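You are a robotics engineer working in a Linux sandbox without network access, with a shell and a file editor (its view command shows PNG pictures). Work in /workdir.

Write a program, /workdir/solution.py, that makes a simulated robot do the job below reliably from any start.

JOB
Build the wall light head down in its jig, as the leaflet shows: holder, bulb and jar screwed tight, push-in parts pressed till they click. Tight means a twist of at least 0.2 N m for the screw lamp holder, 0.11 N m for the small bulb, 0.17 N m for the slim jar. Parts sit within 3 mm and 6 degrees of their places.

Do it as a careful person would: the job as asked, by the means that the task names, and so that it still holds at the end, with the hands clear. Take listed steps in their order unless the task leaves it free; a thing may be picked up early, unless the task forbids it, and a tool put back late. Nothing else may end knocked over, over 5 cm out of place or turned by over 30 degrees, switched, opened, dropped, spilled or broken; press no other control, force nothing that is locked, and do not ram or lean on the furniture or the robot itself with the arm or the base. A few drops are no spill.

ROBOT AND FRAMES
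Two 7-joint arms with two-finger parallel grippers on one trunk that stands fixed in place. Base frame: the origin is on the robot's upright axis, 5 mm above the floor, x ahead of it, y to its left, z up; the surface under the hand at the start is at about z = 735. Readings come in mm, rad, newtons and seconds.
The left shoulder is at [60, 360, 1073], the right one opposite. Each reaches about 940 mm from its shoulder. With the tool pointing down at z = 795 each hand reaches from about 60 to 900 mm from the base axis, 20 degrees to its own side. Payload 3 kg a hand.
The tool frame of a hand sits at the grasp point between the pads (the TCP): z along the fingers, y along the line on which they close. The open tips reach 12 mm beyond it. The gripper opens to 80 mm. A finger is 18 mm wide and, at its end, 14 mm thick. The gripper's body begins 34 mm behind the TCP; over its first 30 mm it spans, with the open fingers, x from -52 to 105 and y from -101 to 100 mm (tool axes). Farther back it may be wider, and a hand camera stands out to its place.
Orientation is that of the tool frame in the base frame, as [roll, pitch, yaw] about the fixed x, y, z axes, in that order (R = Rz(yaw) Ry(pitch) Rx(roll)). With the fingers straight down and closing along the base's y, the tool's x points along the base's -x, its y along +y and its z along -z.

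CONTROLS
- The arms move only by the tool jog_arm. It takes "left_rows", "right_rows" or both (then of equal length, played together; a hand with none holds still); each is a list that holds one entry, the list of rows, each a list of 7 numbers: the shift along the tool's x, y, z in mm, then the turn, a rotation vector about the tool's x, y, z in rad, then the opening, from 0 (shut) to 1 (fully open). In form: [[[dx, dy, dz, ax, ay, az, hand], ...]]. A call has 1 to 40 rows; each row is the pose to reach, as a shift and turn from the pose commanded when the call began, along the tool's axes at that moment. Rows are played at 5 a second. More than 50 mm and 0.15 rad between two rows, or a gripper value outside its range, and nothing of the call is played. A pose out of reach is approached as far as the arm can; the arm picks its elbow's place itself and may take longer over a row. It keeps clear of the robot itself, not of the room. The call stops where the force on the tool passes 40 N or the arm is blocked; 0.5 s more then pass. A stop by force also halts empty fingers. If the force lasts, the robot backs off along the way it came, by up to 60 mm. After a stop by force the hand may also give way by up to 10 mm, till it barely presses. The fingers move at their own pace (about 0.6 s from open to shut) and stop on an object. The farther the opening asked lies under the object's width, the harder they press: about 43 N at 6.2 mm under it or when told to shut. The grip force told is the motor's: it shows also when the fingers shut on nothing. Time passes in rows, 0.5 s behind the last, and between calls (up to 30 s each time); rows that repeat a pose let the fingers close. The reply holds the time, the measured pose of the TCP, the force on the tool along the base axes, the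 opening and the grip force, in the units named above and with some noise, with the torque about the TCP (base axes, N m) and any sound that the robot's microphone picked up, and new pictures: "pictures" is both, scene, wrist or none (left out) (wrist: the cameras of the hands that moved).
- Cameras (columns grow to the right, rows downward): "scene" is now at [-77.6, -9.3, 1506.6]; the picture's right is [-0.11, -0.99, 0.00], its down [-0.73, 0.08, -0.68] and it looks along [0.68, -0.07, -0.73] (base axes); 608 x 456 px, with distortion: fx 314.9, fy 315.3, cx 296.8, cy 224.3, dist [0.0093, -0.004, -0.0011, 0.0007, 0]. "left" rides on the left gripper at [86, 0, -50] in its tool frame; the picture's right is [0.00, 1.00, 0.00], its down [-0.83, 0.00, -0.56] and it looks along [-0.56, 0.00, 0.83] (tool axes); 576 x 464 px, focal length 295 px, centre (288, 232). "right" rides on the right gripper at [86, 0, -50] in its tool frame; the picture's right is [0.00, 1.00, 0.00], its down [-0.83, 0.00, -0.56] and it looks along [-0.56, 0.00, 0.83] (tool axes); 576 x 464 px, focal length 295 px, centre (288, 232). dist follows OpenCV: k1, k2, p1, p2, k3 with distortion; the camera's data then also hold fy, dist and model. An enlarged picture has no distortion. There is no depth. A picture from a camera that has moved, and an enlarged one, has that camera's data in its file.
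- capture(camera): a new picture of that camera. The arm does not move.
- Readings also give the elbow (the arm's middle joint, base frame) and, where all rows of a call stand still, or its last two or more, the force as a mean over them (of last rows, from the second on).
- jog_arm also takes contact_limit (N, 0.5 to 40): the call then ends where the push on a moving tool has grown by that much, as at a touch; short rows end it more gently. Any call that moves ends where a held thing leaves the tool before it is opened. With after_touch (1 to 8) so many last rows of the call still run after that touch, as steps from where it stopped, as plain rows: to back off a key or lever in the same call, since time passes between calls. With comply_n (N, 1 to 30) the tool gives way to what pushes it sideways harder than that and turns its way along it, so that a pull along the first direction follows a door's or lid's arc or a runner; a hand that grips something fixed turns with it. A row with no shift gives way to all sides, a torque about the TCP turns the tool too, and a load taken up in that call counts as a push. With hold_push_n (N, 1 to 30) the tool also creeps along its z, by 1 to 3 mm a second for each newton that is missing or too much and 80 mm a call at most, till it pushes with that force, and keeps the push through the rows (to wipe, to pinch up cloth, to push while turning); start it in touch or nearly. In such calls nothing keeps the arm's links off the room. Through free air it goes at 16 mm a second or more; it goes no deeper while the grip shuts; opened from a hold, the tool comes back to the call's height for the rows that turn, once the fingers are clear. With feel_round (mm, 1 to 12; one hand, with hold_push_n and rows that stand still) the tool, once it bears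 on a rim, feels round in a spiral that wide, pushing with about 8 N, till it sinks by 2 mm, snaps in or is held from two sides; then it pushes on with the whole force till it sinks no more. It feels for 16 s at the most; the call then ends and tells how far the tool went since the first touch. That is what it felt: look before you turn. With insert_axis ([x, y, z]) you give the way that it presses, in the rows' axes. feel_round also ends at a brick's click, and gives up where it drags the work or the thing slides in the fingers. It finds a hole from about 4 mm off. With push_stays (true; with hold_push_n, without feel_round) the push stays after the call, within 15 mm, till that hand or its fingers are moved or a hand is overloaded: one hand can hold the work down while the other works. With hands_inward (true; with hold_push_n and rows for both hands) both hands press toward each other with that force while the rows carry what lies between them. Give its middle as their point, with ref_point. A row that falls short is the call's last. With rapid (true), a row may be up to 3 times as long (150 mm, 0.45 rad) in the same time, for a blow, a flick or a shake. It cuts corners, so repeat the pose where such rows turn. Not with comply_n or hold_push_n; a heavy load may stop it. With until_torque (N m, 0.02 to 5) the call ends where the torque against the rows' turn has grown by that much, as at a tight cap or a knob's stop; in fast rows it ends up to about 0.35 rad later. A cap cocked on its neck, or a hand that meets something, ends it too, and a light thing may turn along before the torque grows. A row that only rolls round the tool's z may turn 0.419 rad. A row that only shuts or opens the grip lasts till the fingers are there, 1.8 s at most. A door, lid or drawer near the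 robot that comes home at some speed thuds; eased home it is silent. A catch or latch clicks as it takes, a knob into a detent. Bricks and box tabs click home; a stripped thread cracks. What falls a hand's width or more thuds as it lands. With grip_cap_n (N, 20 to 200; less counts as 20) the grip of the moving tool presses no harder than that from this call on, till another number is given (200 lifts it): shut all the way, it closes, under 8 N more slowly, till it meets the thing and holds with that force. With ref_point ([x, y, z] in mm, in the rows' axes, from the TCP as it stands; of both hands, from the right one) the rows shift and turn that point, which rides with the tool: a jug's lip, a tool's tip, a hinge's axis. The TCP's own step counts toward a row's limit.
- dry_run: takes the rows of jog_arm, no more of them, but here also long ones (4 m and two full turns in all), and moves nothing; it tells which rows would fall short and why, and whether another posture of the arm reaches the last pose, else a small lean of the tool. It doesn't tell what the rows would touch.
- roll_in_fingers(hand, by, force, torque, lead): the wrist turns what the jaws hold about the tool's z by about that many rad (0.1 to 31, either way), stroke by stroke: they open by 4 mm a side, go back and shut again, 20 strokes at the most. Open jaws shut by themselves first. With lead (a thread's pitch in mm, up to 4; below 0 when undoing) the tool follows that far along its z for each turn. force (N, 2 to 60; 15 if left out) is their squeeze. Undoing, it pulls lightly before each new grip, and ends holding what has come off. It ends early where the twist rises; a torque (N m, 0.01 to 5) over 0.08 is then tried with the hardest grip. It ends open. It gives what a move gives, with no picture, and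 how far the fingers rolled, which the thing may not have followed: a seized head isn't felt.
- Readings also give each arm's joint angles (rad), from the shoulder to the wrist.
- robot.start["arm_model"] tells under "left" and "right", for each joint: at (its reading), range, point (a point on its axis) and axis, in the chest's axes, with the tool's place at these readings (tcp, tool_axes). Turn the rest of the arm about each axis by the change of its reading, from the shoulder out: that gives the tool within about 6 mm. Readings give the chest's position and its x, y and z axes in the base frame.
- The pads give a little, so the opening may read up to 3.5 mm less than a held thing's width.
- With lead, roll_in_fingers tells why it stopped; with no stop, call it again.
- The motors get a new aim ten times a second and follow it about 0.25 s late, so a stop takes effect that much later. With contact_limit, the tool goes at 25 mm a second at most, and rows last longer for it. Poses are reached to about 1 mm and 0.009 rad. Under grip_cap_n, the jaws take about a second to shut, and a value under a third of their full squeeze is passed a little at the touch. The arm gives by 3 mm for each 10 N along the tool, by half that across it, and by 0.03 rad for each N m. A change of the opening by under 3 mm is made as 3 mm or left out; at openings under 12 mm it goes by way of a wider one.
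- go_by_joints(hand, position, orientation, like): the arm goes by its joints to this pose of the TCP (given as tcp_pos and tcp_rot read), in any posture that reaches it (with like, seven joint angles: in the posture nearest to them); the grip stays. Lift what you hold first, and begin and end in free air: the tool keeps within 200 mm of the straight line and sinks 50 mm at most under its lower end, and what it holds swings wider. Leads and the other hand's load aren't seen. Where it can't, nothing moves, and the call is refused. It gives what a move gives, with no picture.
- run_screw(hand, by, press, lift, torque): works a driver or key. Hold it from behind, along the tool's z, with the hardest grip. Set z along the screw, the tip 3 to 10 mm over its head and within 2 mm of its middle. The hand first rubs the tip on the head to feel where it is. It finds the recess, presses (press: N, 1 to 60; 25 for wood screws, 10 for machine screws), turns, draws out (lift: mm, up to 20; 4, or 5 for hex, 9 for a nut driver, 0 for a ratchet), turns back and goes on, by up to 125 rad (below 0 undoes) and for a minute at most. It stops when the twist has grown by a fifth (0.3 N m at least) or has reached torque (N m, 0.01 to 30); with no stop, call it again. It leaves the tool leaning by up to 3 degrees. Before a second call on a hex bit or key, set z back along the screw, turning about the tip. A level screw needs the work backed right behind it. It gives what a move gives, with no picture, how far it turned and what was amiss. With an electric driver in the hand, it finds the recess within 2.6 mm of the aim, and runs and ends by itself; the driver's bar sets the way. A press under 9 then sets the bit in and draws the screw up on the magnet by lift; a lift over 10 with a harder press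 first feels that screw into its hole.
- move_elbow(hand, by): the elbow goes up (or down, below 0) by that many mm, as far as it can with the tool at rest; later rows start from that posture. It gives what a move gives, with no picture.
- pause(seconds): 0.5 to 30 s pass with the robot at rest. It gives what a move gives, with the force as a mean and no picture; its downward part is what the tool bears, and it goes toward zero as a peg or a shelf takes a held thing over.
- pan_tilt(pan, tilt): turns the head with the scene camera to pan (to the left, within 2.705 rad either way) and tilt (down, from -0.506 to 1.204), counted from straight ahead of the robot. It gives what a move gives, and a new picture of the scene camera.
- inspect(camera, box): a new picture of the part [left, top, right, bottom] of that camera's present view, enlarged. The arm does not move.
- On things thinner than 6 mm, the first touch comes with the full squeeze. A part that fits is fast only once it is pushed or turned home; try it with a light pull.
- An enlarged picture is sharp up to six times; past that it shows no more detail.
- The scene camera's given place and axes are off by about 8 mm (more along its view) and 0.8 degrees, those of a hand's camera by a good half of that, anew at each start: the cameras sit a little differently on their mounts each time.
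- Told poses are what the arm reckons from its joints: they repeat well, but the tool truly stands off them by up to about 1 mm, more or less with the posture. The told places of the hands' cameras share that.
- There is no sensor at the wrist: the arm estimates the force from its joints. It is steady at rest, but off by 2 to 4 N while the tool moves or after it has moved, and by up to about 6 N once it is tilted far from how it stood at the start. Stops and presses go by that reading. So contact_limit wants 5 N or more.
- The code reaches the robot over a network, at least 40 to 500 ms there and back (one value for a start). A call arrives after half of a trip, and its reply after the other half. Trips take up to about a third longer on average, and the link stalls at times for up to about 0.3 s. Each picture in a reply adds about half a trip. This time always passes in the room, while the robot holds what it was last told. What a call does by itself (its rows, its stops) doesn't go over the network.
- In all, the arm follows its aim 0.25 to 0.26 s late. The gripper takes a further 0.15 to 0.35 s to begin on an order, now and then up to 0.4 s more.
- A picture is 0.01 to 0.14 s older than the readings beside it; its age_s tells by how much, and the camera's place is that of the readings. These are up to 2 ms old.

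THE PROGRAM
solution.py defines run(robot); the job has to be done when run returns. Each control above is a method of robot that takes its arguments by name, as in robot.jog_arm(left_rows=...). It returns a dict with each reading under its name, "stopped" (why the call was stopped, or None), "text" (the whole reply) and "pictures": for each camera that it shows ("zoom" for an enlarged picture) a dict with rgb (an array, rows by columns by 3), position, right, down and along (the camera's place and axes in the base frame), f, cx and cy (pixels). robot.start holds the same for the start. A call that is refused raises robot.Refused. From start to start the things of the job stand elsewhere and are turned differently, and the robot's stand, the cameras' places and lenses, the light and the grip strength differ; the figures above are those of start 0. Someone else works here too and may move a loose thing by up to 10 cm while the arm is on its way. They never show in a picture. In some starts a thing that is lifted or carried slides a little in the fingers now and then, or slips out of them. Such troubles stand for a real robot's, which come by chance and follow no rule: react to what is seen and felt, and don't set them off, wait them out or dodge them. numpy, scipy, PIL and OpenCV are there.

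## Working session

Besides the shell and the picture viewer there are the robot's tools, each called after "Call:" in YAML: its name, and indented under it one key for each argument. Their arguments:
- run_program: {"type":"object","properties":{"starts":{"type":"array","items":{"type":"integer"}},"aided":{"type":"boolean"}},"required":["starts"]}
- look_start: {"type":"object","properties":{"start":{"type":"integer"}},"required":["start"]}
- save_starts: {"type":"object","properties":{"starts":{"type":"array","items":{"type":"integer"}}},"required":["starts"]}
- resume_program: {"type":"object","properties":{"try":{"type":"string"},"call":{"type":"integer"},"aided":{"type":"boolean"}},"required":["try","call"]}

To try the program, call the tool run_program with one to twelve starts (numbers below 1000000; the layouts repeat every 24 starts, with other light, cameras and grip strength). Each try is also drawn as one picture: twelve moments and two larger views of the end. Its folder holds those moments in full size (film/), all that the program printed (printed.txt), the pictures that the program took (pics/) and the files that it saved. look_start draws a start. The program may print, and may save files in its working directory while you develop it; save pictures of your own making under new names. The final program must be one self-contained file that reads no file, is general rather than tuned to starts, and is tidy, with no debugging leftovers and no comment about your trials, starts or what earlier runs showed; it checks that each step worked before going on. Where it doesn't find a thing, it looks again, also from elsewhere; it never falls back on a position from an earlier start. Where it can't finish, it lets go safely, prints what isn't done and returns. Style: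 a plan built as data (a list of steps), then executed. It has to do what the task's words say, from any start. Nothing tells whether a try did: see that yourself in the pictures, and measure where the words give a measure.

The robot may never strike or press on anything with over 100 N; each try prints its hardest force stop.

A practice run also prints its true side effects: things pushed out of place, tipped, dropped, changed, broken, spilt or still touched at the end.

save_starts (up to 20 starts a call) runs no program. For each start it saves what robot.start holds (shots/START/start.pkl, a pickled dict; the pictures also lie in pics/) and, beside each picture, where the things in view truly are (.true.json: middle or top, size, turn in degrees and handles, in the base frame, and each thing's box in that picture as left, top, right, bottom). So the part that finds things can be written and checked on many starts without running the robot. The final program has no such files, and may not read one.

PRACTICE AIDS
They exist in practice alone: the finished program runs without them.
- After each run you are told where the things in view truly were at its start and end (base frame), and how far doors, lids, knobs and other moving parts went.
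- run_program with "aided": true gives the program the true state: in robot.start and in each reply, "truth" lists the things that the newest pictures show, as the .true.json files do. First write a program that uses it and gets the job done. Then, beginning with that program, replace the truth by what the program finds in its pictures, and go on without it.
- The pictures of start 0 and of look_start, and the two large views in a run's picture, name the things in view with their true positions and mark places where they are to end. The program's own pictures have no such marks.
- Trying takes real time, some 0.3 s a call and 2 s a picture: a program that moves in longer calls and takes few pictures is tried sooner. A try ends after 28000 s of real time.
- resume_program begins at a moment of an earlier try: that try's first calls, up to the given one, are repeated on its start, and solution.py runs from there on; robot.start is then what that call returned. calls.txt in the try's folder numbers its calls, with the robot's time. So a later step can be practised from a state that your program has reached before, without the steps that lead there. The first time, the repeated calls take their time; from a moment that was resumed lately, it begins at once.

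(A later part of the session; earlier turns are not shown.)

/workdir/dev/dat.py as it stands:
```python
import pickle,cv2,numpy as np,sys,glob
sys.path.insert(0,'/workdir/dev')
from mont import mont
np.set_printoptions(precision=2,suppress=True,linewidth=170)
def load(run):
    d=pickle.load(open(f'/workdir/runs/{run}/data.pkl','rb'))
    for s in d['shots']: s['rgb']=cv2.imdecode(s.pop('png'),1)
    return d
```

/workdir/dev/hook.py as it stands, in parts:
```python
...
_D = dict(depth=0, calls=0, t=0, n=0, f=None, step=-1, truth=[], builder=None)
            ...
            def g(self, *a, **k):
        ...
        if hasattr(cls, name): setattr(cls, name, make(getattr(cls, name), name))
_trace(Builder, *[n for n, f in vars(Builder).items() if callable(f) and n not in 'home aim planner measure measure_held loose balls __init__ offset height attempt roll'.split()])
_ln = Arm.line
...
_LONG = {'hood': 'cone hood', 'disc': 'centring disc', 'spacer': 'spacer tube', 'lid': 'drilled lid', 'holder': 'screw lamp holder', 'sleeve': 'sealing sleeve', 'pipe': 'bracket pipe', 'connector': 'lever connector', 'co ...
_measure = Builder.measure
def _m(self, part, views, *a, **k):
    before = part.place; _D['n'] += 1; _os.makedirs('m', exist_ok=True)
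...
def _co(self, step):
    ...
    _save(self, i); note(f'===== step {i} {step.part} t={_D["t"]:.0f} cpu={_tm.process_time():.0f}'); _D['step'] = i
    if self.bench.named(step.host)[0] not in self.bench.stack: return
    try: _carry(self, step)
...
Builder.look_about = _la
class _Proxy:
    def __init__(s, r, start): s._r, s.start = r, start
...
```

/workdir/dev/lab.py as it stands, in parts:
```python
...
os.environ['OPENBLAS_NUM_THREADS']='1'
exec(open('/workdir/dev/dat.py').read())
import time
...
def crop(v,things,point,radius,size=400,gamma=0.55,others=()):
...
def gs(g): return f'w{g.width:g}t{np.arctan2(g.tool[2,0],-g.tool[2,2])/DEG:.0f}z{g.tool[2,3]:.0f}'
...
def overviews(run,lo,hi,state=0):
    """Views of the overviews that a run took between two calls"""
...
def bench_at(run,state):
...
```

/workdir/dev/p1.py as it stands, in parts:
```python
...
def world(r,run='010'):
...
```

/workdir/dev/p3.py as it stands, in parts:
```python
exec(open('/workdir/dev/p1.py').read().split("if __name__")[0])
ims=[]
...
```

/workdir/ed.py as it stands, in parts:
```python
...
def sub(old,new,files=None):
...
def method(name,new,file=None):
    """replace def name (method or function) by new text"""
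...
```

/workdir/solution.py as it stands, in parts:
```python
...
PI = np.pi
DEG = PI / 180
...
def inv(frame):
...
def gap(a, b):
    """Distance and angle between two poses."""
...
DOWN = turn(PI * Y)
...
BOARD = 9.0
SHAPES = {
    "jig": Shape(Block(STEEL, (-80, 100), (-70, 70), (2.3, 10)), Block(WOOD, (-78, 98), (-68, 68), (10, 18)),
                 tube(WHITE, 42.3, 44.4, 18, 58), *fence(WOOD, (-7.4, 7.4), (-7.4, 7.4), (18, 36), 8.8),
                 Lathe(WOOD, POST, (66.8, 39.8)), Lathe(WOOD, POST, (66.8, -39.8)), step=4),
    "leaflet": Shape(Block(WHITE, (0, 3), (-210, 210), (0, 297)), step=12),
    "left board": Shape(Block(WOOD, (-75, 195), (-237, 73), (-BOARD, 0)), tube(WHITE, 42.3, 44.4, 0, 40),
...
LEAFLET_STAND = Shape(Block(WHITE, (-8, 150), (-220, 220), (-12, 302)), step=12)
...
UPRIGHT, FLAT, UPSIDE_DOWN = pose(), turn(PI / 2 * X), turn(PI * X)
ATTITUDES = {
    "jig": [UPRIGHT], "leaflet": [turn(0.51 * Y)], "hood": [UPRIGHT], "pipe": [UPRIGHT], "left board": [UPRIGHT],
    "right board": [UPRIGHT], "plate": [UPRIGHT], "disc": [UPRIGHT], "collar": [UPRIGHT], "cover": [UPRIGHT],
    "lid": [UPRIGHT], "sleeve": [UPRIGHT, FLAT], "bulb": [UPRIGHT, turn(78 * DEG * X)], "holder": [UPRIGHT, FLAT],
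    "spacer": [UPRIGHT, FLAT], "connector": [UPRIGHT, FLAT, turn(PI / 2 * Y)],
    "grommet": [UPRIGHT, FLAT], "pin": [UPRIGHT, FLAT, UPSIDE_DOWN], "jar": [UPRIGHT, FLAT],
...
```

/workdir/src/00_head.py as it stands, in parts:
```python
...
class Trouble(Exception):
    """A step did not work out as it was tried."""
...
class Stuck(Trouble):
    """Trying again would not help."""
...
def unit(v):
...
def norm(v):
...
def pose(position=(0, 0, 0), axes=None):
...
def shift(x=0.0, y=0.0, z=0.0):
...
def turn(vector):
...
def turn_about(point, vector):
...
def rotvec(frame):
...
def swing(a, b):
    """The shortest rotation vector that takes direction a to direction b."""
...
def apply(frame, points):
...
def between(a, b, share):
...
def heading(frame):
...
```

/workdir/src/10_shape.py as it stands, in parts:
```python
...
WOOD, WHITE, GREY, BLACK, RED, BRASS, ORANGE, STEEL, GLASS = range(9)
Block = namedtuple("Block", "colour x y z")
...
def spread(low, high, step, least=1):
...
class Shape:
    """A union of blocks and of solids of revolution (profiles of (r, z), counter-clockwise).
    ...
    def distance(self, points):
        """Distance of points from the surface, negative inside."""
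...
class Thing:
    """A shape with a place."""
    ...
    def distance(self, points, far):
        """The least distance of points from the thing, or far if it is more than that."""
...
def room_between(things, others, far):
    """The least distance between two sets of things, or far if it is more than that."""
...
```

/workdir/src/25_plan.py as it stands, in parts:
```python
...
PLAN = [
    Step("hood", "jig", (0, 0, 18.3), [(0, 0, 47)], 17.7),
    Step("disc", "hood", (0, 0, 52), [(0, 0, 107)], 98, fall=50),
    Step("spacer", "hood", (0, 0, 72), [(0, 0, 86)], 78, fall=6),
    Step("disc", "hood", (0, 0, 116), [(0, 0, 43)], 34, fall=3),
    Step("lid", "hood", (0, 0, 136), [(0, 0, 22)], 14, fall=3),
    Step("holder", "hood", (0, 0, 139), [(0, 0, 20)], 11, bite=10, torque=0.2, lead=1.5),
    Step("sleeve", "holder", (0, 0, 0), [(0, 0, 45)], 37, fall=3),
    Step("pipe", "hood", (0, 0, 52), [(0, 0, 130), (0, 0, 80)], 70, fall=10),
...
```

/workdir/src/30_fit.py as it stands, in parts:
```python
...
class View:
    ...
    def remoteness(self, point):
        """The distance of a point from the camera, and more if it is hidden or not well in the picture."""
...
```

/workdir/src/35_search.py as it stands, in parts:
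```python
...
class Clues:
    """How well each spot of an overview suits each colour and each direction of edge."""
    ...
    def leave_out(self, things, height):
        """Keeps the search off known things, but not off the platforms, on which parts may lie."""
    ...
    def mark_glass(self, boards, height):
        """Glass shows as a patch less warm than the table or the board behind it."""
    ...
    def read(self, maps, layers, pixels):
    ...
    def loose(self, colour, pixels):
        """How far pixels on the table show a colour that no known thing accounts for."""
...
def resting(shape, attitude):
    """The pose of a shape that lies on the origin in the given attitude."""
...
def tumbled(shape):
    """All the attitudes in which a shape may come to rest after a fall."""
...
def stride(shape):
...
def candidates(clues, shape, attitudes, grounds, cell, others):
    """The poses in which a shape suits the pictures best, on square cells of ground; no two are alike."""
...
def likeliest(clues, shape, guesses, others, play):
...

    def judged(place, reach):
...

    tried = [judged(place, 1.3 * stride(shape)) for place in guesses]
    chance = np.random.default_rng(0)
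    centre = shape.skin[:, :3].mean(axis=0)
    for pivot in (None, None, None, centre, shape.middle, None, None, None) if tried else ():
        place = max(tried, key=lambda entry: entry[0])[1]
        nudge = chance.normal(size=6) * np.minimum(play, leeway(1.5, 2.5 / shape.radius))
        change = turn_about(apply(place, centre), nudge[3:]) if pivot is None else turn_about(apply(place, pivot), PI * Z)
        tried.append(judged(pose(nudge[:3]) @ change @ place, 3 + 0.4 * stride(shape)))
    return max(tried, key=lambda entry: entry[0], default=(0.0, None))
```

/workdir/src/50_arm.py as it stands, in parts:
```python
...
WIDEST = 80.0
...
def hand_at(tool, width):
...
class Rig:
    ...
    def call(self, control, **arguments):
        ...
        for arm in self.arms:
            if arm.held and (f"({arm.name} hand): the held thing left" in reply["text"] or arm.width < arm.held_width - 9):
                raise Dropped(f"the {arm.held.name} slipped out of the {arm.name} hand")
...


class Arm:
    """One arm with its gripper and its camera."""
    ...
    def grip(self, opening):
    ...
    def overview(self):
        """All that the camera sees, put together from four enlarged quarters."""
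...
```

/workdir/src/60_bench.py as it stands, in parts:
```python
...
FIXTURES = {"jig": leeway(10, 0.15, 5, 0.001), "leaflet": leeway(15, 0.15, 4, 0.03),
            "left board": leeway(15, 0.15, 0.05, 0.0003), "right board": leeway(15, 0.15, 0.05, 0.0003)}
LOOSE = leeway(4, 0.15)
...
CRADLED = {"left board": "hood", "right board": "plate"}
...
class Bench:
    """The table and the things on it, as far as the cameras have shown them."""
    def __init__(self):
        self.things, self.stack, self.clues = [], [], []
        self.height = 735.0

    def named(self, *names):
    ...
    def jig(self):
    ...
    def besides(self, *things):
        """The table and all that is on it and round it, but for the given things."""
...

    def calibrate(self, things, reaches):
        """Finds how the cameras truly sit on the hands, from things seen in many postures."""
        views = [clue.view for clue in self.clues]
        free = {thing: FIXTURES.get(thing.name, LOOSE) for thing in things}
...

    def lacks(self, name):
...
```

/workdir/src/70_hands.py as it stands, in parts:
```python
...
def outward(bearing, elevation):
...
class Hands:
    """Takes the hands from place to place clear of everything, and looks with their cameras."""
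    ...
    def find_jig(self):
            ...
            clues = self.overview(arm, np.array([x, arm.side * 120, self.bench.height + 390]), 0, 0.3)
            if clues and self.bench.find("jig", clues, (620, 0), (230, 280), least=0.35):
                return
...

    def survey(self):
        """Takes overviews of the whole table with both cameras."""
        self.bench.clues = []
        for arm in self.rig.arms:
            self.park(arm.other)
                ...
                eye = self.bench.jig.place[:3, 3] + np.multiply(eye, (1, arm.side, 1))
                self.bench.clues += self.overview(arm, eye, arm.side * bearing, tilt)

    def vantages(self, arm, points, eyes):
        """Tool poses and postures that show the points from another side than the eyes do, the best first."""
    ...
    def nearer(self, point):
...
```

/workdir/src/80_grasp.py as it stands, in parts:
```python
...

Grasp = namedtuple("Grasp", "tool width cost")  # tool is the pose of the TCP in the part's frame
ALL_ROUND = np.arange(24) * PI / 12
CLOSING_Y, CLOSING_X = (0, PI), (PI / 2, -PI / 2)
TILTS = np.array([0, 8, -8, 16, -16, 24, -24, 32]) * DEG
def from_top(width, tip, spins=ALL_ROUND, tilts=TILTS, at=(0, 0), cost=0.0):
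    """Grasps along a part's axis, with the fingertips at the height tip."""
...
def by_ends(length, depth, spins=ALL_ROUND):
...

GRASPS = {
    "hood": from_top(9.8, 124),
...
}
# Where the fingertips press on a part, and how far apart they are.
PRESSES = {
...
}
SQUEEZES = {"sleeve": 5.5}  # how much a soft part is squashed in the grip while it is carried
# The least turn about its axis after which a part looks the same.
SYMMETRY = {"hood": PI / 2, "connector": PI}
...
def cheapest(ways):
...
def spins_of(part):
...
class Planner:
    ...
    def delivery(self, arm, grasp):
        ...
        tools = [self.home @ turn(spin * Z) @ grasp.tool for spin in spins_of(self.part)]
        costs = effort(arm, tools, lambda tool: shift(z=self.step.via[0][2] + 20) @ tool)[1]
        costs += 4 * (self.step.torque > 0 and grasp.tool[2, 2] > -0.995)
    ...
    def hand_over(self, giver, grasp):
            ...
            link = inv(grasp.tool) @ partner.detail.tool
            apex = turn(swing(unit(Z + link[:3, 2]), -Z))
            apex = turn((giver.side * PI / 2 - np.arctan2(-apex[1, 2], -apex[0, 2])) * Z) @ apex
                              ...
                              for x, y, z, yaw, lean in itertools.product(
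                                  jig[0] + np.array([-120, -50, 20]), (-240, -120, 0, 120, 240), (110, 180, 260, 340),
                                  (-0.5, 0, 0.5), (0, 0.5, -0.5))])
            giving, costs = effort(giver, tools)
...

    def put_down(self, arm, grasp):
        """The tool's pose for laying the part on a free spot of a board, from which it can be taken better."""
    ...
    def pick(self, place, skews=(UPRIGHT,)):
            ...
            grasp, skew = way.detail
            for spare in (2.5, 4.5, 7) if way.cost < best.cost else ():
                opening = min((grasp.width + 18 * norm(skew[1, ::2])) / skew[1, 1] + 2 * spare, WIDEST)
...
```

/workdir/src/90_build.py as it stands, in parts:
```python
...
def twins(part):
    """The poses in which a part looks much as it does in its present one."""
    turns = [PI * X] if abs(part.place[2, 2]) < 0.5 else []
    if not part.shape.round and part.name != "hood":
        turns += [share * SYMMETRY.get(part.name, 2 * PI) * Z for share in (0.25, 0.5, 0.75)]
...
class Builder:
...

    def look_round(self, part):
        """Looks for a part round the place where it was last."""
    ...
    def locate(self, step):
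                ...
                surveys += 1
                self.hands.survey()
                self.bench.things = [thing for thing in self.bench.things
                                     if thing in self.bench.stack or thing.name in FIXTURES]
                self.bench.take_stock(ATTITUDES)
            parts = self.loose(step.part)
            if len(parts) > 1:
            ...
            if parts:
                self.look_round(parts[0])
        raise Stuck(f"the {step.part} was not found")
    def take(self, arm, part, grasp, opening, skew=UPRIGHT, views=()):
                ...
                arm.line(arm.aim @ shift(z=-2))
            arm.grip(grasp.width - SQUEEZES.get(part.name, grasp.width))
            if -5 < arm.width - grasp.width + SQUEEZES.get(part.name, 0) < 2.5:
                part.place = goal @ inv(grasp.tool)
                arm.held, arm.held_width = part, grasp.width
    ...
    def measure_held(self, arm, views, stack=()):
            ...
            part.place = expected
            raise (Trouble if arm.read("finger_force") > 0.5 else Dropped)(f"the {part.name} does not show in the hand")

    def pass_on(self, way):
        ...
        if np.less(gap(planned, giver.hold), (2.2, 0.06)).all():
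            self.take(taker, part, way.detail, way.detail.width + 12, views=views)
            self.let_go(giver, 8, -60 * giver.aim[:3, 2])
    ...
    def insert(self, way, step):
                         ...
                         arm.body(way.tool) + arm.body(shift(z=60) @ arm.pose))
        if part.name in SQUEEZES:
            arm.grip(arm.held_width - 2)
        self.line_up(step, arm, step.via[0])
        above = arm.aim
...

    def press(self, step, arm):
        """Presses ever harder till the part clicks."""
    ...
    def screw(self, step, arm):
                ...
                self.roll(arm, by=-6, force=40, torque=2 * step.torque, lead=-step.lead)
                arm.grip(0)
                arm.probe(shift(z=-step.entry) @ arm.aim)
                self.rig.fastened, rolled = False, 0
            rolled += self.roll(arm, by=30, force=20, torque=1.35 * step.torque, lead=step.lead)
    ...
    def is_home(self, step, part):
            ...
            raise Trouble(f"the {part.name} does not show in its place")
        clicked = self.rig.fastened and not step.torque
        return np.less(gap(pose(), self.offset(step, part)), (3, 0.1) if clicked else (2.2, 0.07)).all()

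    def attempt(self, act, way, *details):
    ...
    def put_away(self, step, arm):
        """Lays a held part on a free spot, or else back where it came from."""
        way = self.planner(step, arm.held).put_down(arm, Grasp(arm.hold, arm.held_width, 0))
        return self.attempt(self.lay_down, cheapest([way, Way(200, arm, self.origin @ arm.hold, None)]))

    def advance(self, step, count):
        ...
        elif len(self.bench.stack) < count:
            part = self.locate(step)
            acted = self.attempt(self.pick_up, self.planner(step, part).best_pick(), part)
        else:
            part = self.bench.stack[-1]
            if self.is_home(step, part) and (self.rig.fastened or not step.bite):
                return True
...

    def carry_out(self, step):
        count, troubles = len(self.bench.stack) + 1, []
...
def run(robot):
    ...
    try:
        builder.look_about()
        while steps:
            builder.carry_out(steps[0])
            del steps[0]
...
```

```bash
cd /workdir && cat > /tmp/e.py <<'E'
import sys; sys.path.insert(0,'/workdir')
from ed import *
method('grounds','''
    def brink(self, point):
        """How far a point lies beyond the nearest platform's edge, the way out over that edge, and its height."""
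        edges = [(np.inf, X, 0.0)]
        for platform in self.named(*PLATFORMS):
            local, box = apply(inv(platform.place), point)[:2], platform.shape.boxes[0, :2]
            over = np.concatenate([box[:, 0] - local, local - box[:, 1]])
            edges.append((over.max(), platform.place[:3, :3] @ [-X, -Y, X, Y][over.argmax()], PLATFORMS[platform.name]))
        return min(edges, key=lambda edge: edge[0])

    def teeters(self, part):
        """Whether a part lies on the very edge of a platform, from where it could roll away."""
        beyond, _, rise = self.brink(part.middle)
        lowest = apply(part.place, part.shape.points)[:, 2].min()
        return part.shape.round and abs(part.place[2, 2]) < 0.5 and beyond > -5 and lowest > self.height + rise - 2.5

    def grounds(self, shape, middle, reach, cell):
        """Frames of the surfaces in each cell: the table, a platform, or the slope from its edge down."""
        frames = []
        for x, y in itertools.product(*(at + spread(-far, far, cell) for at, far in zip(middle, reach))):
            beyond, out, rise = self.brink((x, y, self.height))
            if beyond > -cell / 2:
                frames.append(shift(x, y, self.height))
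            if beyond < cell / 2:
                frames.append(shift(x, y, self.height + rise))
            elif self.things and len(self.boards) < 2:
                frames.append(shift(x, y, self.height + BOARD))
            if abs(beyond - shape.radius / 3) < (cell + shape.radius) / 2:
                slope = turn(min(0.4, 0.8 * rise / shape.radius) * np.cross(Z, out))
                frames.append(shift(x, y, self.height + 0.67 * rise) @ slope)
        return np.array(frames)
''')
method('find','''
    def find(self, name, clues, middle, reach, fallen=False, hints=()):
        """Adds the likeliest such thing within reach (along x and y) of middle, if it is likely enough."""
        shape = SHAPES[name]
        cell = np.clip(1.3 * shape.radius, 40, 150)
        for clue in clues:
            clue.leave_out(self.things, self.height)
            if shape.colour == GLASS:
                clue.mark_glass(self.named(*PLATFORMS), self.height)
        if name in CRADLED:
            guesses = [shift(*part.place[:2, 3], self.height + BOARD) @ turn((quarter * PI / 2 + yaw) * Z)
                       for part in self.named(CRADLED[name]) for quarter in range(4) for yaw in spread(-0.25, 0.25, 0.1)]
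        else:
            guesses = candidates(clues, shape, tumbled(shape) if fallen else ATTITUDES[name],
                                 self.grounds(shape, middle, reach, cell), cell, self.things)
        if name == "leaflet":  # the lines between its pictures look like its edges
            guesses += [guess @ shift(y=y) for guess in guesses[:1] for y in spread(-120, 120, 30)]
        merit, place = likeliest(clues, shape, [*guesses, *hints], self.things, FIXTURES.get(name, LOOSE))
        found = merit > (0.35 if name == "jig" else 0.15 if name in FIXTURES else 0.27)
        if found:
            self.things.append(Thing(name, LEAFLET_STAND if name == "leaflet" else shape, place))
        return found
''','60')
sub(", (620, 0), (230, 280), least=0.35)",", (620, 0), (230, 280))")
method('take_stock','''
    def take_stock(self, clues, names, fallen=False):
        """Looks in the overviews for such things, all round the jig."""
        middle = self.jig.middle
        for name in names:
            area = (middle + 300 * X, (150, 260)) if name == "leaflet" else (middle - 30 * X, (320, 620))
            while self.lacks(name) and self.find(name, clues, *area, fallen):
                pass
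''')
method('map_out','''
    def map_out(self, clues):
        """Calibrates the cameras on the jig and the large parts, then finds all the rest."""
        self.stack = [self.jig]
        self.calibrate(clues, [self.jig], (16, 12, 9, 7, 5, 4, 3, 2))
        self.calibrate(clues, [self.jig], (2, 1.5, 1))
        self.take_stock(clues, ["leaflet", "hood", "left board", "pipe", "plate", "right board", "disc"])
        self.calibrate(clues, self.named("jig", "hood", "pipe", "disc"), (3, 2, 1.5, 1))
        self.take_stock(clues, ATTITUDES)

    def map_again(self, clues, missing):
        """Finds the loose parts afresh, and the missing one in whatever way it lies."""
        self.things = [thing for thing in self.things if thing in self.stack or thing.name in FIXTURES]
        self.take_stock(clues, ATTITUDES)
        self.take_stock(clues, [missing], fallen=True)
''')
sub("def calibrate(self, things, reaches):","def calibrate(self, clues, things, reaches):")
sub("for clue in self.clues]","for clue in clues]")
sub("self.things, self.stack, self.clues = [], [], []","self.things, self.stack = [], []")
sub('''        """Takes overviews of the whole table with both cameras."""
        self.bench.clues = []
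''','''        """The clues in overviews of the whole table, taken with both cameras."""
        clues = []
''')
sub('''                self.bench.clues += self.overview(arm, eye, arm.side * bearing, tilt)
''','''                clues += self.overview(arm, eye, arm.side * bearing, tilt)
        return clues
''')
sub('''                self.hands.survey()
                self.bench.things = [thing for thing in self.bench.things
                                     if thing in self.bench.stack or thing.name in FIXTURES]
                self.bench.take_stock(ATTITUDES)
''','''                self.bench.map_again(self.hands.survey(), step.part)
''')
sub('''        self.hands.survey()
        self.bench.map_out()
''','''        self.bench.map_out(self.hands.survey())
''')
sub('''_measure = Builder.measure
''','''_ov = Arm.overview
def _o(self):
    v = _ov(self); _os.makedirs('ov', exist_ok=True)
    _pk.dump(dict(png=cv2.imencode('.jpg', v.rgb, [1, 96, cv2.IMWRITE_JPEG_SAMPLING_FACTOR, cv2.IMWRITE_JPEG_SAMPLING_FACTOR_444])[1], told=v.told, f=v.f, centre=v.centre, arm=self.name, hands=[(h.name, h.place) for h in v.hands], truth=_D['truth']), open(f"ov/{_D['calls']:04d}.pkl", 'wb'))
    return v
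Arm.overview = _o
_measure = Builder.measure
''')
E
python3 /tmp/e.py; cat > /tmp/h.py <<'E'
exec(open('/workdir/dev/lab.py').read())
_l=likeliest
def likeliest(c,s,g,*a):
    r=_l(c,s,g,*a); print('  ',round(r[0],2),r[1][:3,3].round(),round(heading(r[1])/DEG,1),'first guess',g[0][:2,3].round()); return r
for rn in sys.argv[1:]:
    V=overviews(rn,15,135); b=bench_at(rn,0); old=b.named('leaflet')[0].place; b.things=b.things[:1]; t=time.time(); C=[Clues(v) for v in V]
    print(rn,len(V),old[:3,3].round(),round(heading(old)/DEG,1),round(time.time()-t),end=''); b.take_stock(C,['leaflet'])
E
python3 /tmp/h.py 019_start47 019_start28 013_start13 015_start16 & python3 /tmp/h.py 010_start9 010_start3 010_start7 010_start10 010_start4; wait
```

```text
019_start47 9 [ 726. -126.  744.] -4.5 1   0.29 [ 720. -217.  744.] -4.4 first guess [ 713. -239.]
019_start28 16 [744. -84. 736.] 1.9 2   0.39 [ 746. -133.  736.] 2.1 first guess [758. -64.]
013_start13 11 [801.  81. 754.] 2.7 1   0.21 [802.  98. 752.] 2.4 first guess [895.  32.]
015_start16 14 [ 748. -281.  741.] -2.0 1   0.31 [ 748. -281.  741.] -2.0 first guess [ 749. -279.]Traceback (most recent call last):
  File "/tmp/h.py", line 6, in <module>
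    V=overviews(rn,15,135); b=bench_at(rn,0); old=b.named('leaflet')[0].place; b.things=b.things[:1]; t=time.time(); C=[Clues(v) for v in V]
  File "<string>", line 119, in overviews
FileNotFoundError: [Errno 2] No such file or directory: '/workdir/runs/010_start9/state0.pkl'
```

```bash
cd /workdir && cat >> /tmp/h.py <<'E'
    L=b.named('leaflet')[0].place; ims=[]
    for y in (210,-210):
        c=apply(L,(0,y,0)); vs=sorted(V,key=lambda v:v.remoteness(c))[:2]
        for v in vs:
            t=Thing('l',Shape(Block(WHITE,(0,3),(-210,210),(0,297)),step=4),L); ims.append(crop(v,[t],c+20*Z,70,200,0.9))
    cv2.imwrite(f'/tmp/l_{rn}.png',np.hstack(ims))
E
python3 /tmp/h.py 019_start47 019_start28 & python3 /tmp/h.py 013_start13 019_start35; wait; python3 -c "
import cv2,glob,numpy as np
cv2.imwrite('/tmp/o.png',np.vstack([cv2.imread(f) for f in sorted(glob.glob('/tmp/l_*.png'))]))"
```

```text
013_start13 11 [801.  81. 754.] 2.7 1   0.21 [802.  98. 752.] 2.4 first guess [895.  32.]
019_start35 10 [ 911. -278.  736.] 12.2 1   0.34 [ 911. -278.  736.] 12.2 first guess [ 908. -285.]
019_start47 9 [ 726. -126.  744.] -4.5 1   0.29 [ 720. -217.  744.] -4.4 first guess [ 713. -239.]
019_start28 16 [744. -84. 736.] 1.9 2   0.39 [ 746. -133.  736.] 2.1 first guess [758. -64.]
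```

View /tmp/o.png

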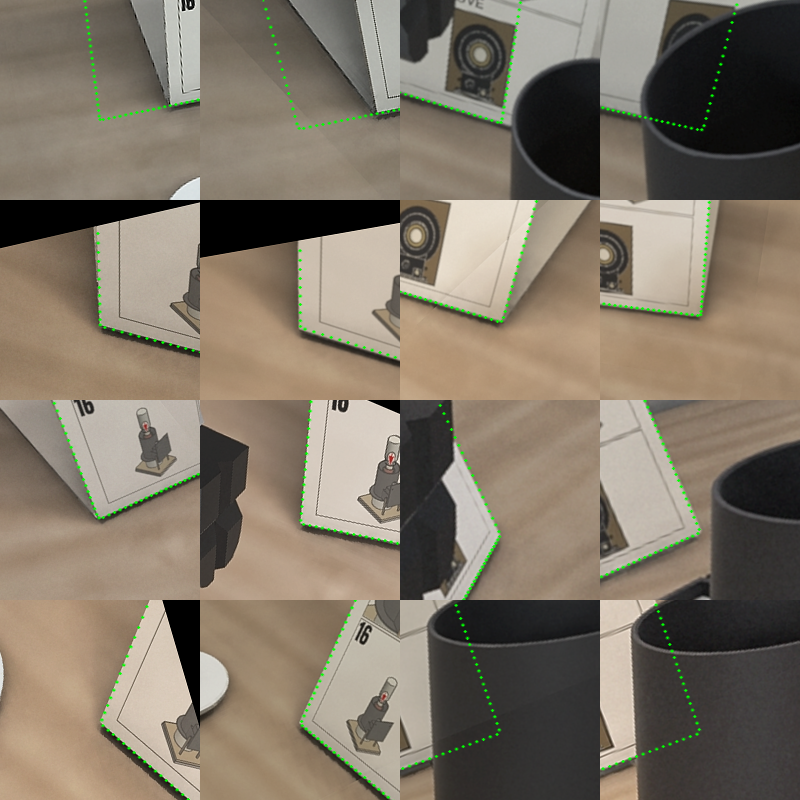

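```bash
cd /workdir && cat > /tmp/e.py <<'E'
import sys; sys.path.insert(0,'/workdir')
from ed import *
sub('''        if name == "leaflet":  # the lines between its pictures look like its edges
            guesses += [guess @ shift(y=y) for guess in guesses[:1] for y in spread(-120, 120, 30)]
''','')
sub('''    tried = [judged(place, 1.3 * stride(shape)) for place in guesses]
    chance = np.random.default_rng(0)
    centre = shape.skin[:, :3].mean(axis=0)
    for pivot in (None, None, None, centre, shape.middle, None, None, None) if tried else ():
        place = max(tried, key=lambda entry: entry[0])[1]
''','''    def best():
        return max(tried, key=lambda entry: entry[0])

    tried = [judged(place, 1.3 * stride(shape)) for place in guesses]
    if not tried:
        return 0.0, None
    if shape is SHAPES["leaflet"]:  # the lines between its pictures look like its edges
        tried += [judged(best()[1] @ shift(y=y), 9) for y in spread(-135, 135, 13)]
    chance = np.random.default_rng(0)
    centre = shape.skin[:, :3].mean(axis=0)
    for pivot in (None, None, None, centre, shape.middle, None, None, None):
        place = best()[1]
''')
sub("    return max(tried, key=lambda entry: entry[0], default=(0.0, None))","    return best()")
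sub("0.15 if name in FIXTURES","0.1 if name in FIXTURES")
E
python3 /tmp/e.py; rm /tmp/l_*; time (python3 /tmp/h.py 019_start47 019_start28 013_start12 015_start18 015_start19 019_start32 & python3 /tmp/h.py 013_start13 019_start35 015_start20 019_start41 019_start38 015_start15; wait)
```

```text
013_start13 11 [801.  81. 754.] 2.7 1   0.27 [803.  48. 753.] 3.1 first guess [895.  32.]
019_start35 10 [ 911. -278.  736.] 12.2 1   0.34 [ 911. -278.  736.] 12.2 first guess [ 908. -285.]
015_start20 15 [871. 197. 754.] 2.8 2   0.4 [871. 197. 755.] 2.9 first guess [866. 175.]
019_start41 15 [917.  81. 743.] -0.1 2   0.39 [916.  81. 743.] -0.2 first guess [919.  77.]
019_start38 13 [858. -89. 737.] -0.4 1   0.3 [859. -89. 737.] -0.3 first guess [843. -94.]
015_start15 12 [815.  90. 743.] 2.1 1   0.37 [815.  90. 744.] 2.2 first guess [809.  94.]
019_start47 9 [ 726. -126.  744.] -4.5 1   0.29 [ 720. -217.  744.] -4.4 first guess [ 713. -239.]
019_start28 16 [744. -84. 736.] 1.9 2   0.39 [ 746. -133.  736.] 2.1 first guess [758. -64.]
013_start12 14 [894.  53. 748.] -10.6 2   0.33 [894.  53. 747.] -10.6 first guess [897.  48.]
015_start18 18 [924. -10. 747.] 5.2 2   0.41 [925. -10. 747.] 5.3 first guess [935. -10.]
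015_start19 15 [796. 100. 739.] 5.9 2   0.33 [798.  99. 738.] 6.4 first guess [795. 106.]
019_start32 17 [957.  25. 743.] 1.8 2   0.38 [956.  25. 744.] 1.6 first guess [960.  -3.]
real	0m48.024s
user	1m25.984s
sys	0m1.594s
```

```bash
cd /workdir && cat > /tmp/e.py <<'E'
import sys,re; sys.path.insert(0,'/workdir')
from ed import *
sub('''Grasp = namedtuple("Grasp", "tool width cost")  # tool is the pose of the TCP in the part's frame''',
'''# tool is the pose of the TCP in the part's frame; spare is the most that each finger may stand off before closing.
Grasp = namedtuple("Grasp", "tool width cost spare", defaults=[0, 7])''')
f='/workdir/src/80_grasp.py'; s=open(f).read(); i=s.index('GRASPS = {'); j=s.index('# Where the fingertips press')
s=s[:i]+'''def by_wall(width, tip, radius, bearings=ALL_ROUND[::2], cost=0.0, spare=7):
    """Grasps from the top with one finger inside a ring."""
    return [grasp._replace(tool=turn(bearing * Z) @ grasp.tool, spare=spare)
            for bearing in bearings for grasp in from_top(width, tip, CLOSING_X, TILTS[:5], (radius, 0), cost)]


def flipped(grasps):
    """The same grasps from below, for a part that has fallen on its head."""
    return [grasp._replace(tool=UPSIDE_DOWN @ grasp.tool, cost=grasp.cost + 2) for grasp in grasps]


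GRASPS = {
    "hood": from_top(9.8, 124) + from_top(9.8, 137, cost=1) + from_side(9.8, 120, 5),
    "disc": from_top(26, 8) + flipped([grasp._replace(tool=turn(spin * Z) @ grasp.tool) for spin in ALL_ROUND[::2]
                                       for grasp in from_top(76, -9, CLOSING_Y, [0], (27, 0))]),
    "spacer": from_top(20, 35) + from_side(20, 10, 5) + from_side(20, 34, 5),
    "lid": (from_top(51.8, 2.5) + from_top(51.8, 8, cost=1) + by_wall(4.7, 6, 23.5, cost=2)
            + flipped(from_top(51.8, -10)) + from_side(51.8, 5, 5)),
    "holder": (from_top(27, 19) + from_side(27, 6, 4) + from_side(27, 2, 8, cost=0.5) + from_side(27, 18, 6)
               + from_side(27, 33, 8) + by_ends(37, 6) + flipped(from_top(27, -15))),
    "sleeve": by_wall(7, 12, 14.5, spare=4.5) + by_ends(22, 21),
    "pipe": (by_wall(3, 97, 43.4, [0]) + by_wall(3, 95, 43.4, ALL_ROUND[3::3], cost=1.5)
             + flipped(by_wall(3, -15, 43.4, [2, -2]))
             + [grasp._replace(tool=shift(69) @ grasp.tool) for grasp in by_ends(40, 30, CLOSING_X)]),
    "connector": (from_top(20, 22, CLOSING_Y) + from_top(20, 26.5, CLOSING_Y, cost=0.3)
                  + [grasp for height, cost in ((6, 0), (0, 0.5), (16, 0), (28, 0.5)) for higher in (0, 1)
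                     for grasp in from_side(20, height, 7 + 3.5 * higher, CLOSING_Y, cost + higher)
                     + from_side(14, height, 5 + 5.5 * higher, CLOSING_X, cost + higher)]
                  + by_ends(34, 7, CLOSING_X + CLOSING_Y) + flipped(from_top(14, -14, CLOSING_X))),
    "cover": (from_top(70, 18, CLOSING_Y) + from_top(18.8, 29.5, at=(0, -14), cost=1) + flipped(from_top(44, -18, CLOSING_X))
              + from_side(70, 12, 6, CLOSING_Y) + from_side(44, 12, 18, CLOSING_X)),
    "grommet": (from_top(18, 11) + from_side(11.6, -2.5, 6) + from_side(11.6, -2.5, 9, cost=0.5)
                + from_side(18, 14, 7) + from_side(18, 22, 9, cost=0.5) + by_ends(26, 8) + flipped(from_top(11.6, -7))),
    "plate": (from_top(3, 82, CLOSING_X, at=(10.5, 10)) + from_top(3, 82, CLOSING_X, at=(10.5, -35), cost=1)
              + [grasp._replace(tool=shift(y=19) @ grasp.tool) for grasp in from_side(5, 65.5, 8, CLOSING_Y, 0, CLOSING_X)
                 if grasp.tool[0, 2] > 0]),
    "pin": (from_top(14, 20) + from_side(6, 3, 7) + from_side(6, 3, 9.5, cost=0.5) + from_side(6, -1.5, 8, cost=1)
            + from_side(14, 21, 8) + from_side(14, 30, 9, cost=0.5) + by_ends(28, 8) + flipped(from_top(6, -11))),
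    "bulb": (from_top(31.2, 34) + from_side(13.4, 10, 4) + from_side(13.4, 7, 8, cost=0.5)
             + from_side(31.2, 42, 5)),
    "jar": (from_top(52, 73) + from_side(52, 48, 4) + from_side(52, 32, 6, cost=0.5) + from_side(52, 80, 6, cost=0.5)
            + flipped(from_top(42.6, -14))),
    "collar": from_top(60, 12.5) + flipped(by_wall(21.3, -14, 36.4)),
}
'''+s[j:]
open(f,'w').write(s)
sub('''SQUEEZES = {"sleeve": 5.5}  # how much a soft part is squashed in the grip while it is carried
''','''TWO_ENDED = ("spacer", "sleeve")
''')
sub('''        if part.name in SQUEEZES:
            arm.grip(arm.held_width - 2)
''','')
sub('''            arm.grip(grasp.width - SQUEEZES.get(part.name, grasp.width))
            if -5 < arm.width - grasp.width + SQUEEZES.get(part.name, 0) < 2.5:
''','''            arm.grip(0)
            if max(grasp.width - 5, 0.8) < arm.width < grasp.width + 2.5:
''')
sub('[(0, 0, 45)], 37, fall=3)','[(0, 0, 45)], 37, fall=28)')
sub("self.step.via[0][2] + 20","self.step.via[0][2] + 40")
sub("turn(swing(unit(Z + link[:3, 2]), -Z))","turn(swing(unit(Z + link[:3, 2] - 0.01 * X), -Z))")
sub("jig[0] + np.array([-120, -50, 20])","jig[0] + np.array([-90, -30, 30])")
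sub("(0, 0.5, -0.5))])","(0, 0.5, -0.5, 1.3, -1.3))])")
sub("for spare in (2.5, 4.5, 7) if way.cost < best.cost else ():","for spare in sorted({2.5, 4.5, grasp.spare}) if way.cost < best.cost else ():")
sub("way.detail.width + 12, views=views)","way.detail.width + 2 * min(way.detail.spare, 6), views=views)")
sub("Grasp(arm.hold, arm.held_width, 0))","Grasp(arm.hold, arm.held_width))")
sub("Grasp(arm.hold, arm.held_width, 0)\n","Grasp(arm.hold, arm.held_width)\n")
method('put_down','''
    def free_spots(self, arm):
        """Spots on the boards that an arm reaches and where there is room for the part, the handiest first."""
        obstacles = self.bench.besides(self.part)
        spots = [apply(board.place, (x, y, 0)) for board in self.bench.boards for x, y in itertools.product(
            *(spread(low + 45, high - 45, 30) for low, high in board.shape.boxes[0, :2]))]
        ring = np.array([outward(bearing, 0) for bearing in ALL_ROUND])
        area = np.vstack([ring * r + 6 * Z for r in spread(0, max(self.part.shape.radius, 36), 6)])
        spots = [spot for spot in spots if min(thing.distance(area + spot, 3) for thing in obstacles) >= 3
                 and effort(arm, [pose(spot + 100 * Z, DOWN)])[1][0] < 3]
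        return sorted(spots, key=lambda spot: max(norm(spot - each.chain.points[0]) for each in self.rig.arms)
                      - 3 * min(thing.distance(spot[None] + 70 * Z, 70) for thing in obstacles))

    def put_down(self, arm, grasp):
        """The tool's pose for laying the part on a free spot, from which it can be taken better."""
        shape, obstacles = self.part.shape, self.bench.besides(self.part)
        rests = [(0, min((resting(shape, attitude @ turn(spin * Z)) for spin in spins_of(self.part)),
                         key=lambda rest: rest[2] @ grasp.tool[:, 2])) for attitude in ATTITUDES[self.part.name]
                 if attitude is not UPRIGHT or self.part.name not in TOPPLING]
        if self.part.name not in CRADLED.values():
            rests.append((100, resting(shape, DOWN @ pose(axes=inv(grasp.tool)))))
        ways = []
        for spot, (cost, rest), yaw in itertools.product(self.free_spots(arm)[:12:3], rests, ALL_ROUND[::4]):
            place = pose(spot) @ turn(yaw * Z) @ rest
            tool = place @ grasp.tool
            if tool[2, 2] < -0.8 and room_between(hand_at(shift(z=4) @ tool, grasp.width + 10), obstacles, 3) > 2:
                ways.append(Way(effort(arm, [tool])[1][0] + (cost or min(self.pick(place).cost, 100)), arm, tool, None))
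        return cheapest(ways)
''')
E
python3 /tmp/e.py; cat > dev/p2.py <<'E'
# chains of grasps for every way in which a part may have fallen
__name__='x'; exec(open('/workdir/dev/p1.py').read())
for name in sys.argv[1:]:
    G=GRASPS[name]; t=Thing(name,SHAPES[name],pose())
    bad=sorted({gs(g) for g in G[::3] if room_between(hand_at(g.tool,g.width+8),[t],1)<0.5}); 
    rig,b=world(15); st=[s for s in PLAN if s.part==name][0]
    for s in PLAN[:PLAN.index(st)]:
        p=[t for t in b.named(s.part) if t not in b.stack][0]; p.place=b.named(s.host)[0].place@shift(*s.at); b.stack.append(p)
    part=b.named(name)[0]; b.things=[t for t in b.things if t in b.stack or t is part or t.name=='leaflet']
    P=Planner(Hands(rig,b),part,b.named(st.host)[0].place@shift(*st.at),st); t0=time.time(); out=[]; A=tumbled(part.shape)
    if name=='hood': A=[A[0],A[5],A[13],A[15]]
    for a in A:
        s=f'{np.arccos(np.clip(a[2,2],-1,1))/DEG:.0f}/{np.arctan2(-a[2,1],-a[2,0])/DEG:.0f}:'
        for yaw in (0.3,2.3):
            part.place=shift(540,250,b.height)@turn(yaw*Z)@resting(part.shape,a)
            if part.shape.round: part.place=part.place@turn(np.arctan2(part.place[2,1],part.place[2,0])*Z)
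            w=P.pick(part.place)
            if np.isinf(w.cost): s+=' NONE'; continue
            g=w.detail[0]
            if np.isfinite(P.delivery(w.arm,g).cost): s+=f' D{w.cost:.0f}'; continue
            h=P.hand_over(w.arm,g); s+=f' {w.cost:.0f}H{h.cost:.0f}'
        out.append(s)
    print(name,len(G),'bad',bad,' | '.join(out),int(time.time()-t0),'s',flush=True)
E
python3 dev/p2.py hood disc spacer lid holder sleeve collar jar > /tmp/a.txt 2>&1 & python3 dev/p2.py pipe connector cover grommet plate pin bulb; wait; cat /tmp/a.txt
```

```text
pipe 116 bad ['w3t180z3', 'w40t-103z20'] 90/88: 6H4 6H3 | 90/-88: 6H3 6H4 | 0/-90: D1 D1 | 90/-126: 7H3 7H4 | 90/126: 7H3 7H3 | 90/-146: 8H3 8H4 | 90/146: 8H3 8H3 | 124/-0: NONE NONE | 90/165: NONE NONE | 90/-165: NONE NONE | 127/23: 9H3 9H3 | 127/-23: 10H4 9H4 | 120/54: 8H4 8H4 | 120/-54: 8H4 8H4 | 180/-90: 7H4 7H3 31 s
connector 336 bad [] 90/-0: 5H3 6H3 | 90/-180: 5H3 5H3 | 90/-90: 6H4 6H4 | 90/90: 7H4 6H4 | 180/-90: 8H4 8H4 | 0/-90: D2 D2 29 s
cover 256 bad [] 0/-90: D1 D1 | 163/90: 8H4 8H4 | 90/-0: 6H3 6H2 | 90/-180: 6H3 6H3 | 159/24: 8H4 8H4 | 159/156: 8H4 8H4 | 137/-0: 7H3 7H3 | 137/-180: 7H3 7H3 | 56/-0: 7H4 7H4 | 56/-180: D2 D2 | 134/-90: 7H3 7H3 | 90/-90: 6H3 6H3 | 63/-90: 6H3 6H3 | 90/90: 6H3 6H3 | 63/90: D4 D5 56 s
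grommet 1344 bad [] 90/-90: 4H2 4H2 | 68/-90: 8H2 8H2 | 180/-90: 6H2 6H2 | 0/-90: D0 D0 24 s
plate 40 bad [] 90/-0: 6H3 7H3 | 78/-180: NONE NONE | 90/-166: NONE NONE | 0/-90: D0 D0 | 90/90: NONE NONE | 90/-90: NONE NONE | 180/-90: NONE NONE 3 s
pin 1536 bad ['w6t-58z7', 'w6t-58z8'] 90/-90: 5H2 5H2 | 74/-90: 8H4 8H4 | 180/-90: 7H3 7H3 | 0/-90: D1 D1 23 s
bulb 768 bad [] 74/-90: 5H1 5H1 | 180/-90: NONE NONE | 0/-90: D0 D0 8 s
hood 576 bad ['w9.8t-104z119', 'w9.8t-76z121', 'w9.8t-90z120', 'w9.8t104z119', 'w9.8t122z117'] 42/-180: D1 D1 | 42/115: D1 D1 | 121/90: 5H2 5H2 | 121/-150: 5H2 5H2 31 s
disc 216 bad [] 0/-90: D10 D10 | 180/-90: 15H11 15H11 | 90/-90: NONE NONE 9 s
spacer 576 bad [] 90/-90: 4H1 4H1 | 180/-90: NONE NONE | 0/-90: D0 D0 6 s
lid 888 bad [] 0/-90: D0 D0 | 180/-90: 6H2 6H2 | 90/-90: 7H3 7H3 20 s
holder 1344 bad [] 90/-90: 4H1 4H1 | 0/-90: D0 D0 | 180/-90: 6H2 6H2 19 s
sleeve 312 bad [] 180/-90: NONE NONE | 0/-90: D6 D6 | 90/-90: 17Hinf 17Hinf 3 s
collar 312 bad [] 0/-90: D5 D5 | 180/-90: 11H7 11H7 | 90/-90: NONE NONE 13 s
jar 960 bad ['w52t-58z35', 'w52t-58z50', 'w52t122z46', 'w52t122z77'] 90/-90: 4H1 4H1 | 180/-90: 6H2 6H2 | 0/-90: D0 D0 15 s
```

```bash
cd /workdir && cat > /tmp/e.py <<'E'
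import sys,re; sys.path.insert(0,'/workdir')
from ed import *
sub("by_ends(22, 21)","by_ends(22, 24.5)")
sub("from_side(9.8, 120, 5)","from_side(9.8, 120, 5, rolls=[PI], tilts=(0, -0.25))")
sub("arm.width < arm.held_width - 9):","arm.width < max(arm.held_width - 9, 0.8)):")
sub('''            raise (Trouble if arm.read("finger_force") > 0.5 else Dropped)(f"the {part.name} does not show in the hand")''',
    '''            raise Trouble(f"the {part.name} does not show in the hand")''')
sub('''    turns = [PI * X] if abs(part.place[2, 2]) < 0.5 else []
''','''    turns = [] if part.name in TWO_ENDED else [PI * X]
''')
sub('''        if part.shape.round:
            part.place = part.place @ turn(np.arctan2''','''        if part.name in TWO_ENDED and part.place[2, 2] < 0:
            part.place = part.place @ turn_about(part.shape.middle, PI * X)
        if part.shape.round:
            part.place = part.place @ turn(np.arctan2''')
method('look_round','''
    def look_round(self, step, part):
        """Looks for a part round the place where it was last, and on the way to its home."""
        self.bench.things.remove(part)
        arm, clues = self.hands.nearer(part.middle), []
        arm.opening = WIDEST
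        for bearing in (0, 1.2, 2.4, -1.2, -2.4):
            eye = np.array([*part.middle[:2], self.bench.height + 330]) - 120 * outward(bearing, 0)
            clues += self.hands.overview(arm, eye, bearing, 0.2)
        hints = [self.home(step) @ shift(z=z) for z in np.linspace(0, step.entry, 4)]
        if clues:
            self.bench.find(part.name, clues, part.middle, (200, 200), True, hints)
''')
sub("self.look_round(parts[0])","self.look_round(step, parts[0])")
sub('''        clicked = self.rig.fastened and not step.torque
        return np.less(gap(pose(), self.offset(step, part)), (3, 0.1) if clicked else (2.2, 0.07)).all()
''','''        seated = self.is_within(step, part, 3 if self.rig.fastened and not step.torque else 2.2, 0.085)
        if seated and self.rig.fastened:
            part.place = self.aim(step, part)
        return seated
''')
sub('''    def press(self, step, arm):''','''    def is_within(self, step, part, height, angle):
        """Whether a part is on the way into its home, and off it by no more than that."""
        offset = self.offset(step, part)
        return norm(offset[:2, 3]) < 3.5 and abs(offset[2, 3]) < height and norm(rotvec(offset)) < angle

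    def press(self, step, arm):''')
sub('''            part = self.locate(step)
            acted =''','''            part = self.locate(step)
            if self.is_within(step, part, step.entry - 1, 0.15):
                self.bench.stack.append(part)
                return False
            acted =''')
method('carry_out','''
    def recover(self, step, trouble, count):
        """Looks for a part that has fallen, and lays down one that keeps giving trouble, to take it anew."""
        for arm in self.rig.arms:
            if arm.held and isinstance(trouble, Dropped):
                part, arm.held = arm.held, None
                self.look_round(step, part)
            elif arm.held and count % 4 == 0:
                self.put_away(step, arm)

    def persist(self, step, advance):
        """Calls advance till it tells that all is done, and recovers from what goes wrong in between."""
        self.rig.fastened, trouble, count = False, None, 0
        for arm in self.rig.arms:
            arm.shunned = []
        for _ in range(30):
            try:
                if trouble:
                    self.recover(step, trouble, count)
                trouble = None
                if advance():
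                    return
            except Trouble as new:
                trouble, count = new, count + 1
                if count > 10 or isinstance(trouble, Stuck):
                    raise
        raise Stuck(f"the {step.part} does not go home")

    def carry_out(self, step):
        count = len(self.bench.stack) + 1
        self.persist(step, lambda: self.advance(step, count))

    def make_safe(self, step):
        """Does the next thing to move a teetering part to a free spot; tells when it is there."""
        arm = next((arm for arm in self.rig.arms if arm.held), None)
        if arm:
            return self.put_away(step, arm)
        part = self.locate(step)
        return not (self.bench.teeters(part) and self.attempt(self.pick_up, self.planner(step, part).best_pick(), part))
''')
sub('''        self.bench.map_out(self.hands.survey())
''','''        self.bench.map_out(self.hands.survey())

    def tidy_up(self):
        for step in PLAN:
            if any(map(self.bench.teeters, self.loose(step.part))):
                self.persist(step, lambda: self.make_safe(step))
''')
sub('''        builder.look_about()
''','''        builder.look_about()
        builder.tidy_up()
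''')
sub("offset height attempt roll'","offset height attempt roll is_within persist recover'")
sub('''class _Proxy:''','''_tu = Builder.tidy_up
Builder.tidy_up = lambda self: RESUME or _tu(self)
class _Proxy:''')
sub("if self.bench.named(step.host)[0] not in self.bench.stack: return","if not any(t.name == step.host for t in self.bench.stack): return")
E
python3 /tmp/e.py; cat > /tmp/h.py <<'E'
__name__='x'; exec(open('/workdir/dev/p1.py').read())
for name in ('pipe','hood','pin','jar'):
    t=Thing(name,SHAPES[name],pose()); print(name,sorted({(gs(g),*[round(float(room_between([h],[t],3)),1) for h in hand_at(g.tool,g.width+8)]) for g in GRASPS[name] if room_between(hand_at(g.tool,g.width+8),[t],1)<0.5})[:8])
seen=set()
for f in sorted(glob.glob('/workdir/runs/*/found.pkl'))[::-1]:
    n=int(f.split('start')[1].split('/')[0]); b=Bench(); b.things=[Thing(a,SHAPES[a],p) for a,p in pickle.load(open(f,'rb'))]; b.height=b.jig.place[2,3]
    r=[(t.name,round(b.brink(t.middle)[0],1),round(np.arccos(t.place[2,2])/DEG)) for t in b.things if b.teeters(t)]
    if r: print(n,r)
E
python3 /tmp/h.py | sed 's/np.float64//g'; python3 dev/p2.py sleeve hood; cat dev/t1.py
```

```text
pipe [('w3t180z3', -17.4, 3.0, 3.0), ('w3t180z3', 3.0, -17.4, 3.0), ('w40t-103z20', 3.0, 3.0, -6.0)]
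hood []
pin [('w6t-58z7', 0.3, 0.3, 3.0), ('w6t-58z8', 0.3, 0.3, 3.0), ('w6t-58z8', 0.4, 0.4, 3.0), ('w6t-58z8', 0.4, 0.5, 3.0), ('w6t-58z8', 0.5, 0.4, 3.0)]
jar [('w52t-58z35', 3.0, 3.0, -6.0), ('w52t-58z50', 3.0, 3.0, -5.0), ('w52t122z46', 3.0, 3.0, -0.3), ('w52t122z77', 3.0, 3.0, -7.8)]
41 [('holder', (-3.6), 89)]
38 [('grommet', (-1.1), 88)]
35 [('bulb', (-3.6), 90)]
32 [('holder', (-4.3), 88)]
20 [('jar', (-2.7), 88)]
16 [('jar', (7.9), 88)]
14 [('grommet', (-1.0), 89)]
14 [('grommet', (-0.9), 89)]
14 [('grommet', (-1.0), 88)]
14 [('grommet', (-1.0), 88)]
9 [('holder', (-4.6), 89)]
8 [('holder', (-4.5), 89)]
7 [('bulb', (-4.6), 86)]
5 [('bulb', (-4.7), 90)]
2 [('holder', (-1.9), 89)]
11 [('bulb', (-2.9), 90)]
10 [('bulb', (4.1), 90), ('grommet', (-2.5), 90)]
0 [('bulb', (-5.0), 90)]
sleeve 312 bad [] 180/-90: NONE NONE | 0/-90: D6 D6 | 90/-90: 11H8 11H8 5 s
hood 432 bad [] 42/-180: D1 D1 | 42/115: D1 D1 | 121/90: 6H3 8H3 | 121/-150: 7H3 6H3 23 s
exec(open('/workdir/dev/lab.py').read())
import collections
res=collections.defaultdict(list)
for f in sorted(glob.glob('runs/01[035]*/log.txt'))[int(sys.argv[1])::2]:
    run=f.split('/')[1]; t=open(f).read()
    for m in re.finditer(r'study (\w+)\n(?:(?!.* m\d\d\d ).*\n)*.* m(\d+) \1 3',t):
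        if m[1] in('spacer','sleeve','disc','hood','lid','collar'): continue
        B,p,V=meas(run,int(m[2]))
        if not twins(p): continue
        free={v.slack: SLACK if v.slack is V[-1].slack else OTHER_POSTURE for v in V}; sc=[]
        for pl in [p.place,*twins(p)]:
            g=p.at(pl); s,=fit(V,[g],{**free,g:LOOSE},[t for t in B.bench.things if t is not p],(5,3.5,2.5,1.7,1.2,.8)); sc.append(s+orange_found(V,g))
            for s in free: s.place=pose()
        res[m[1]].append(f'{100*sc[0]:.0f}/{100*max(sc[1:]):.0f}'+(f'({run[1:3]}s{run[9:]}m{m[2]})' if sc[0]<1.1*max(sc[1:]) else ''))
for k,v in res.items(): print(k,*v)
```

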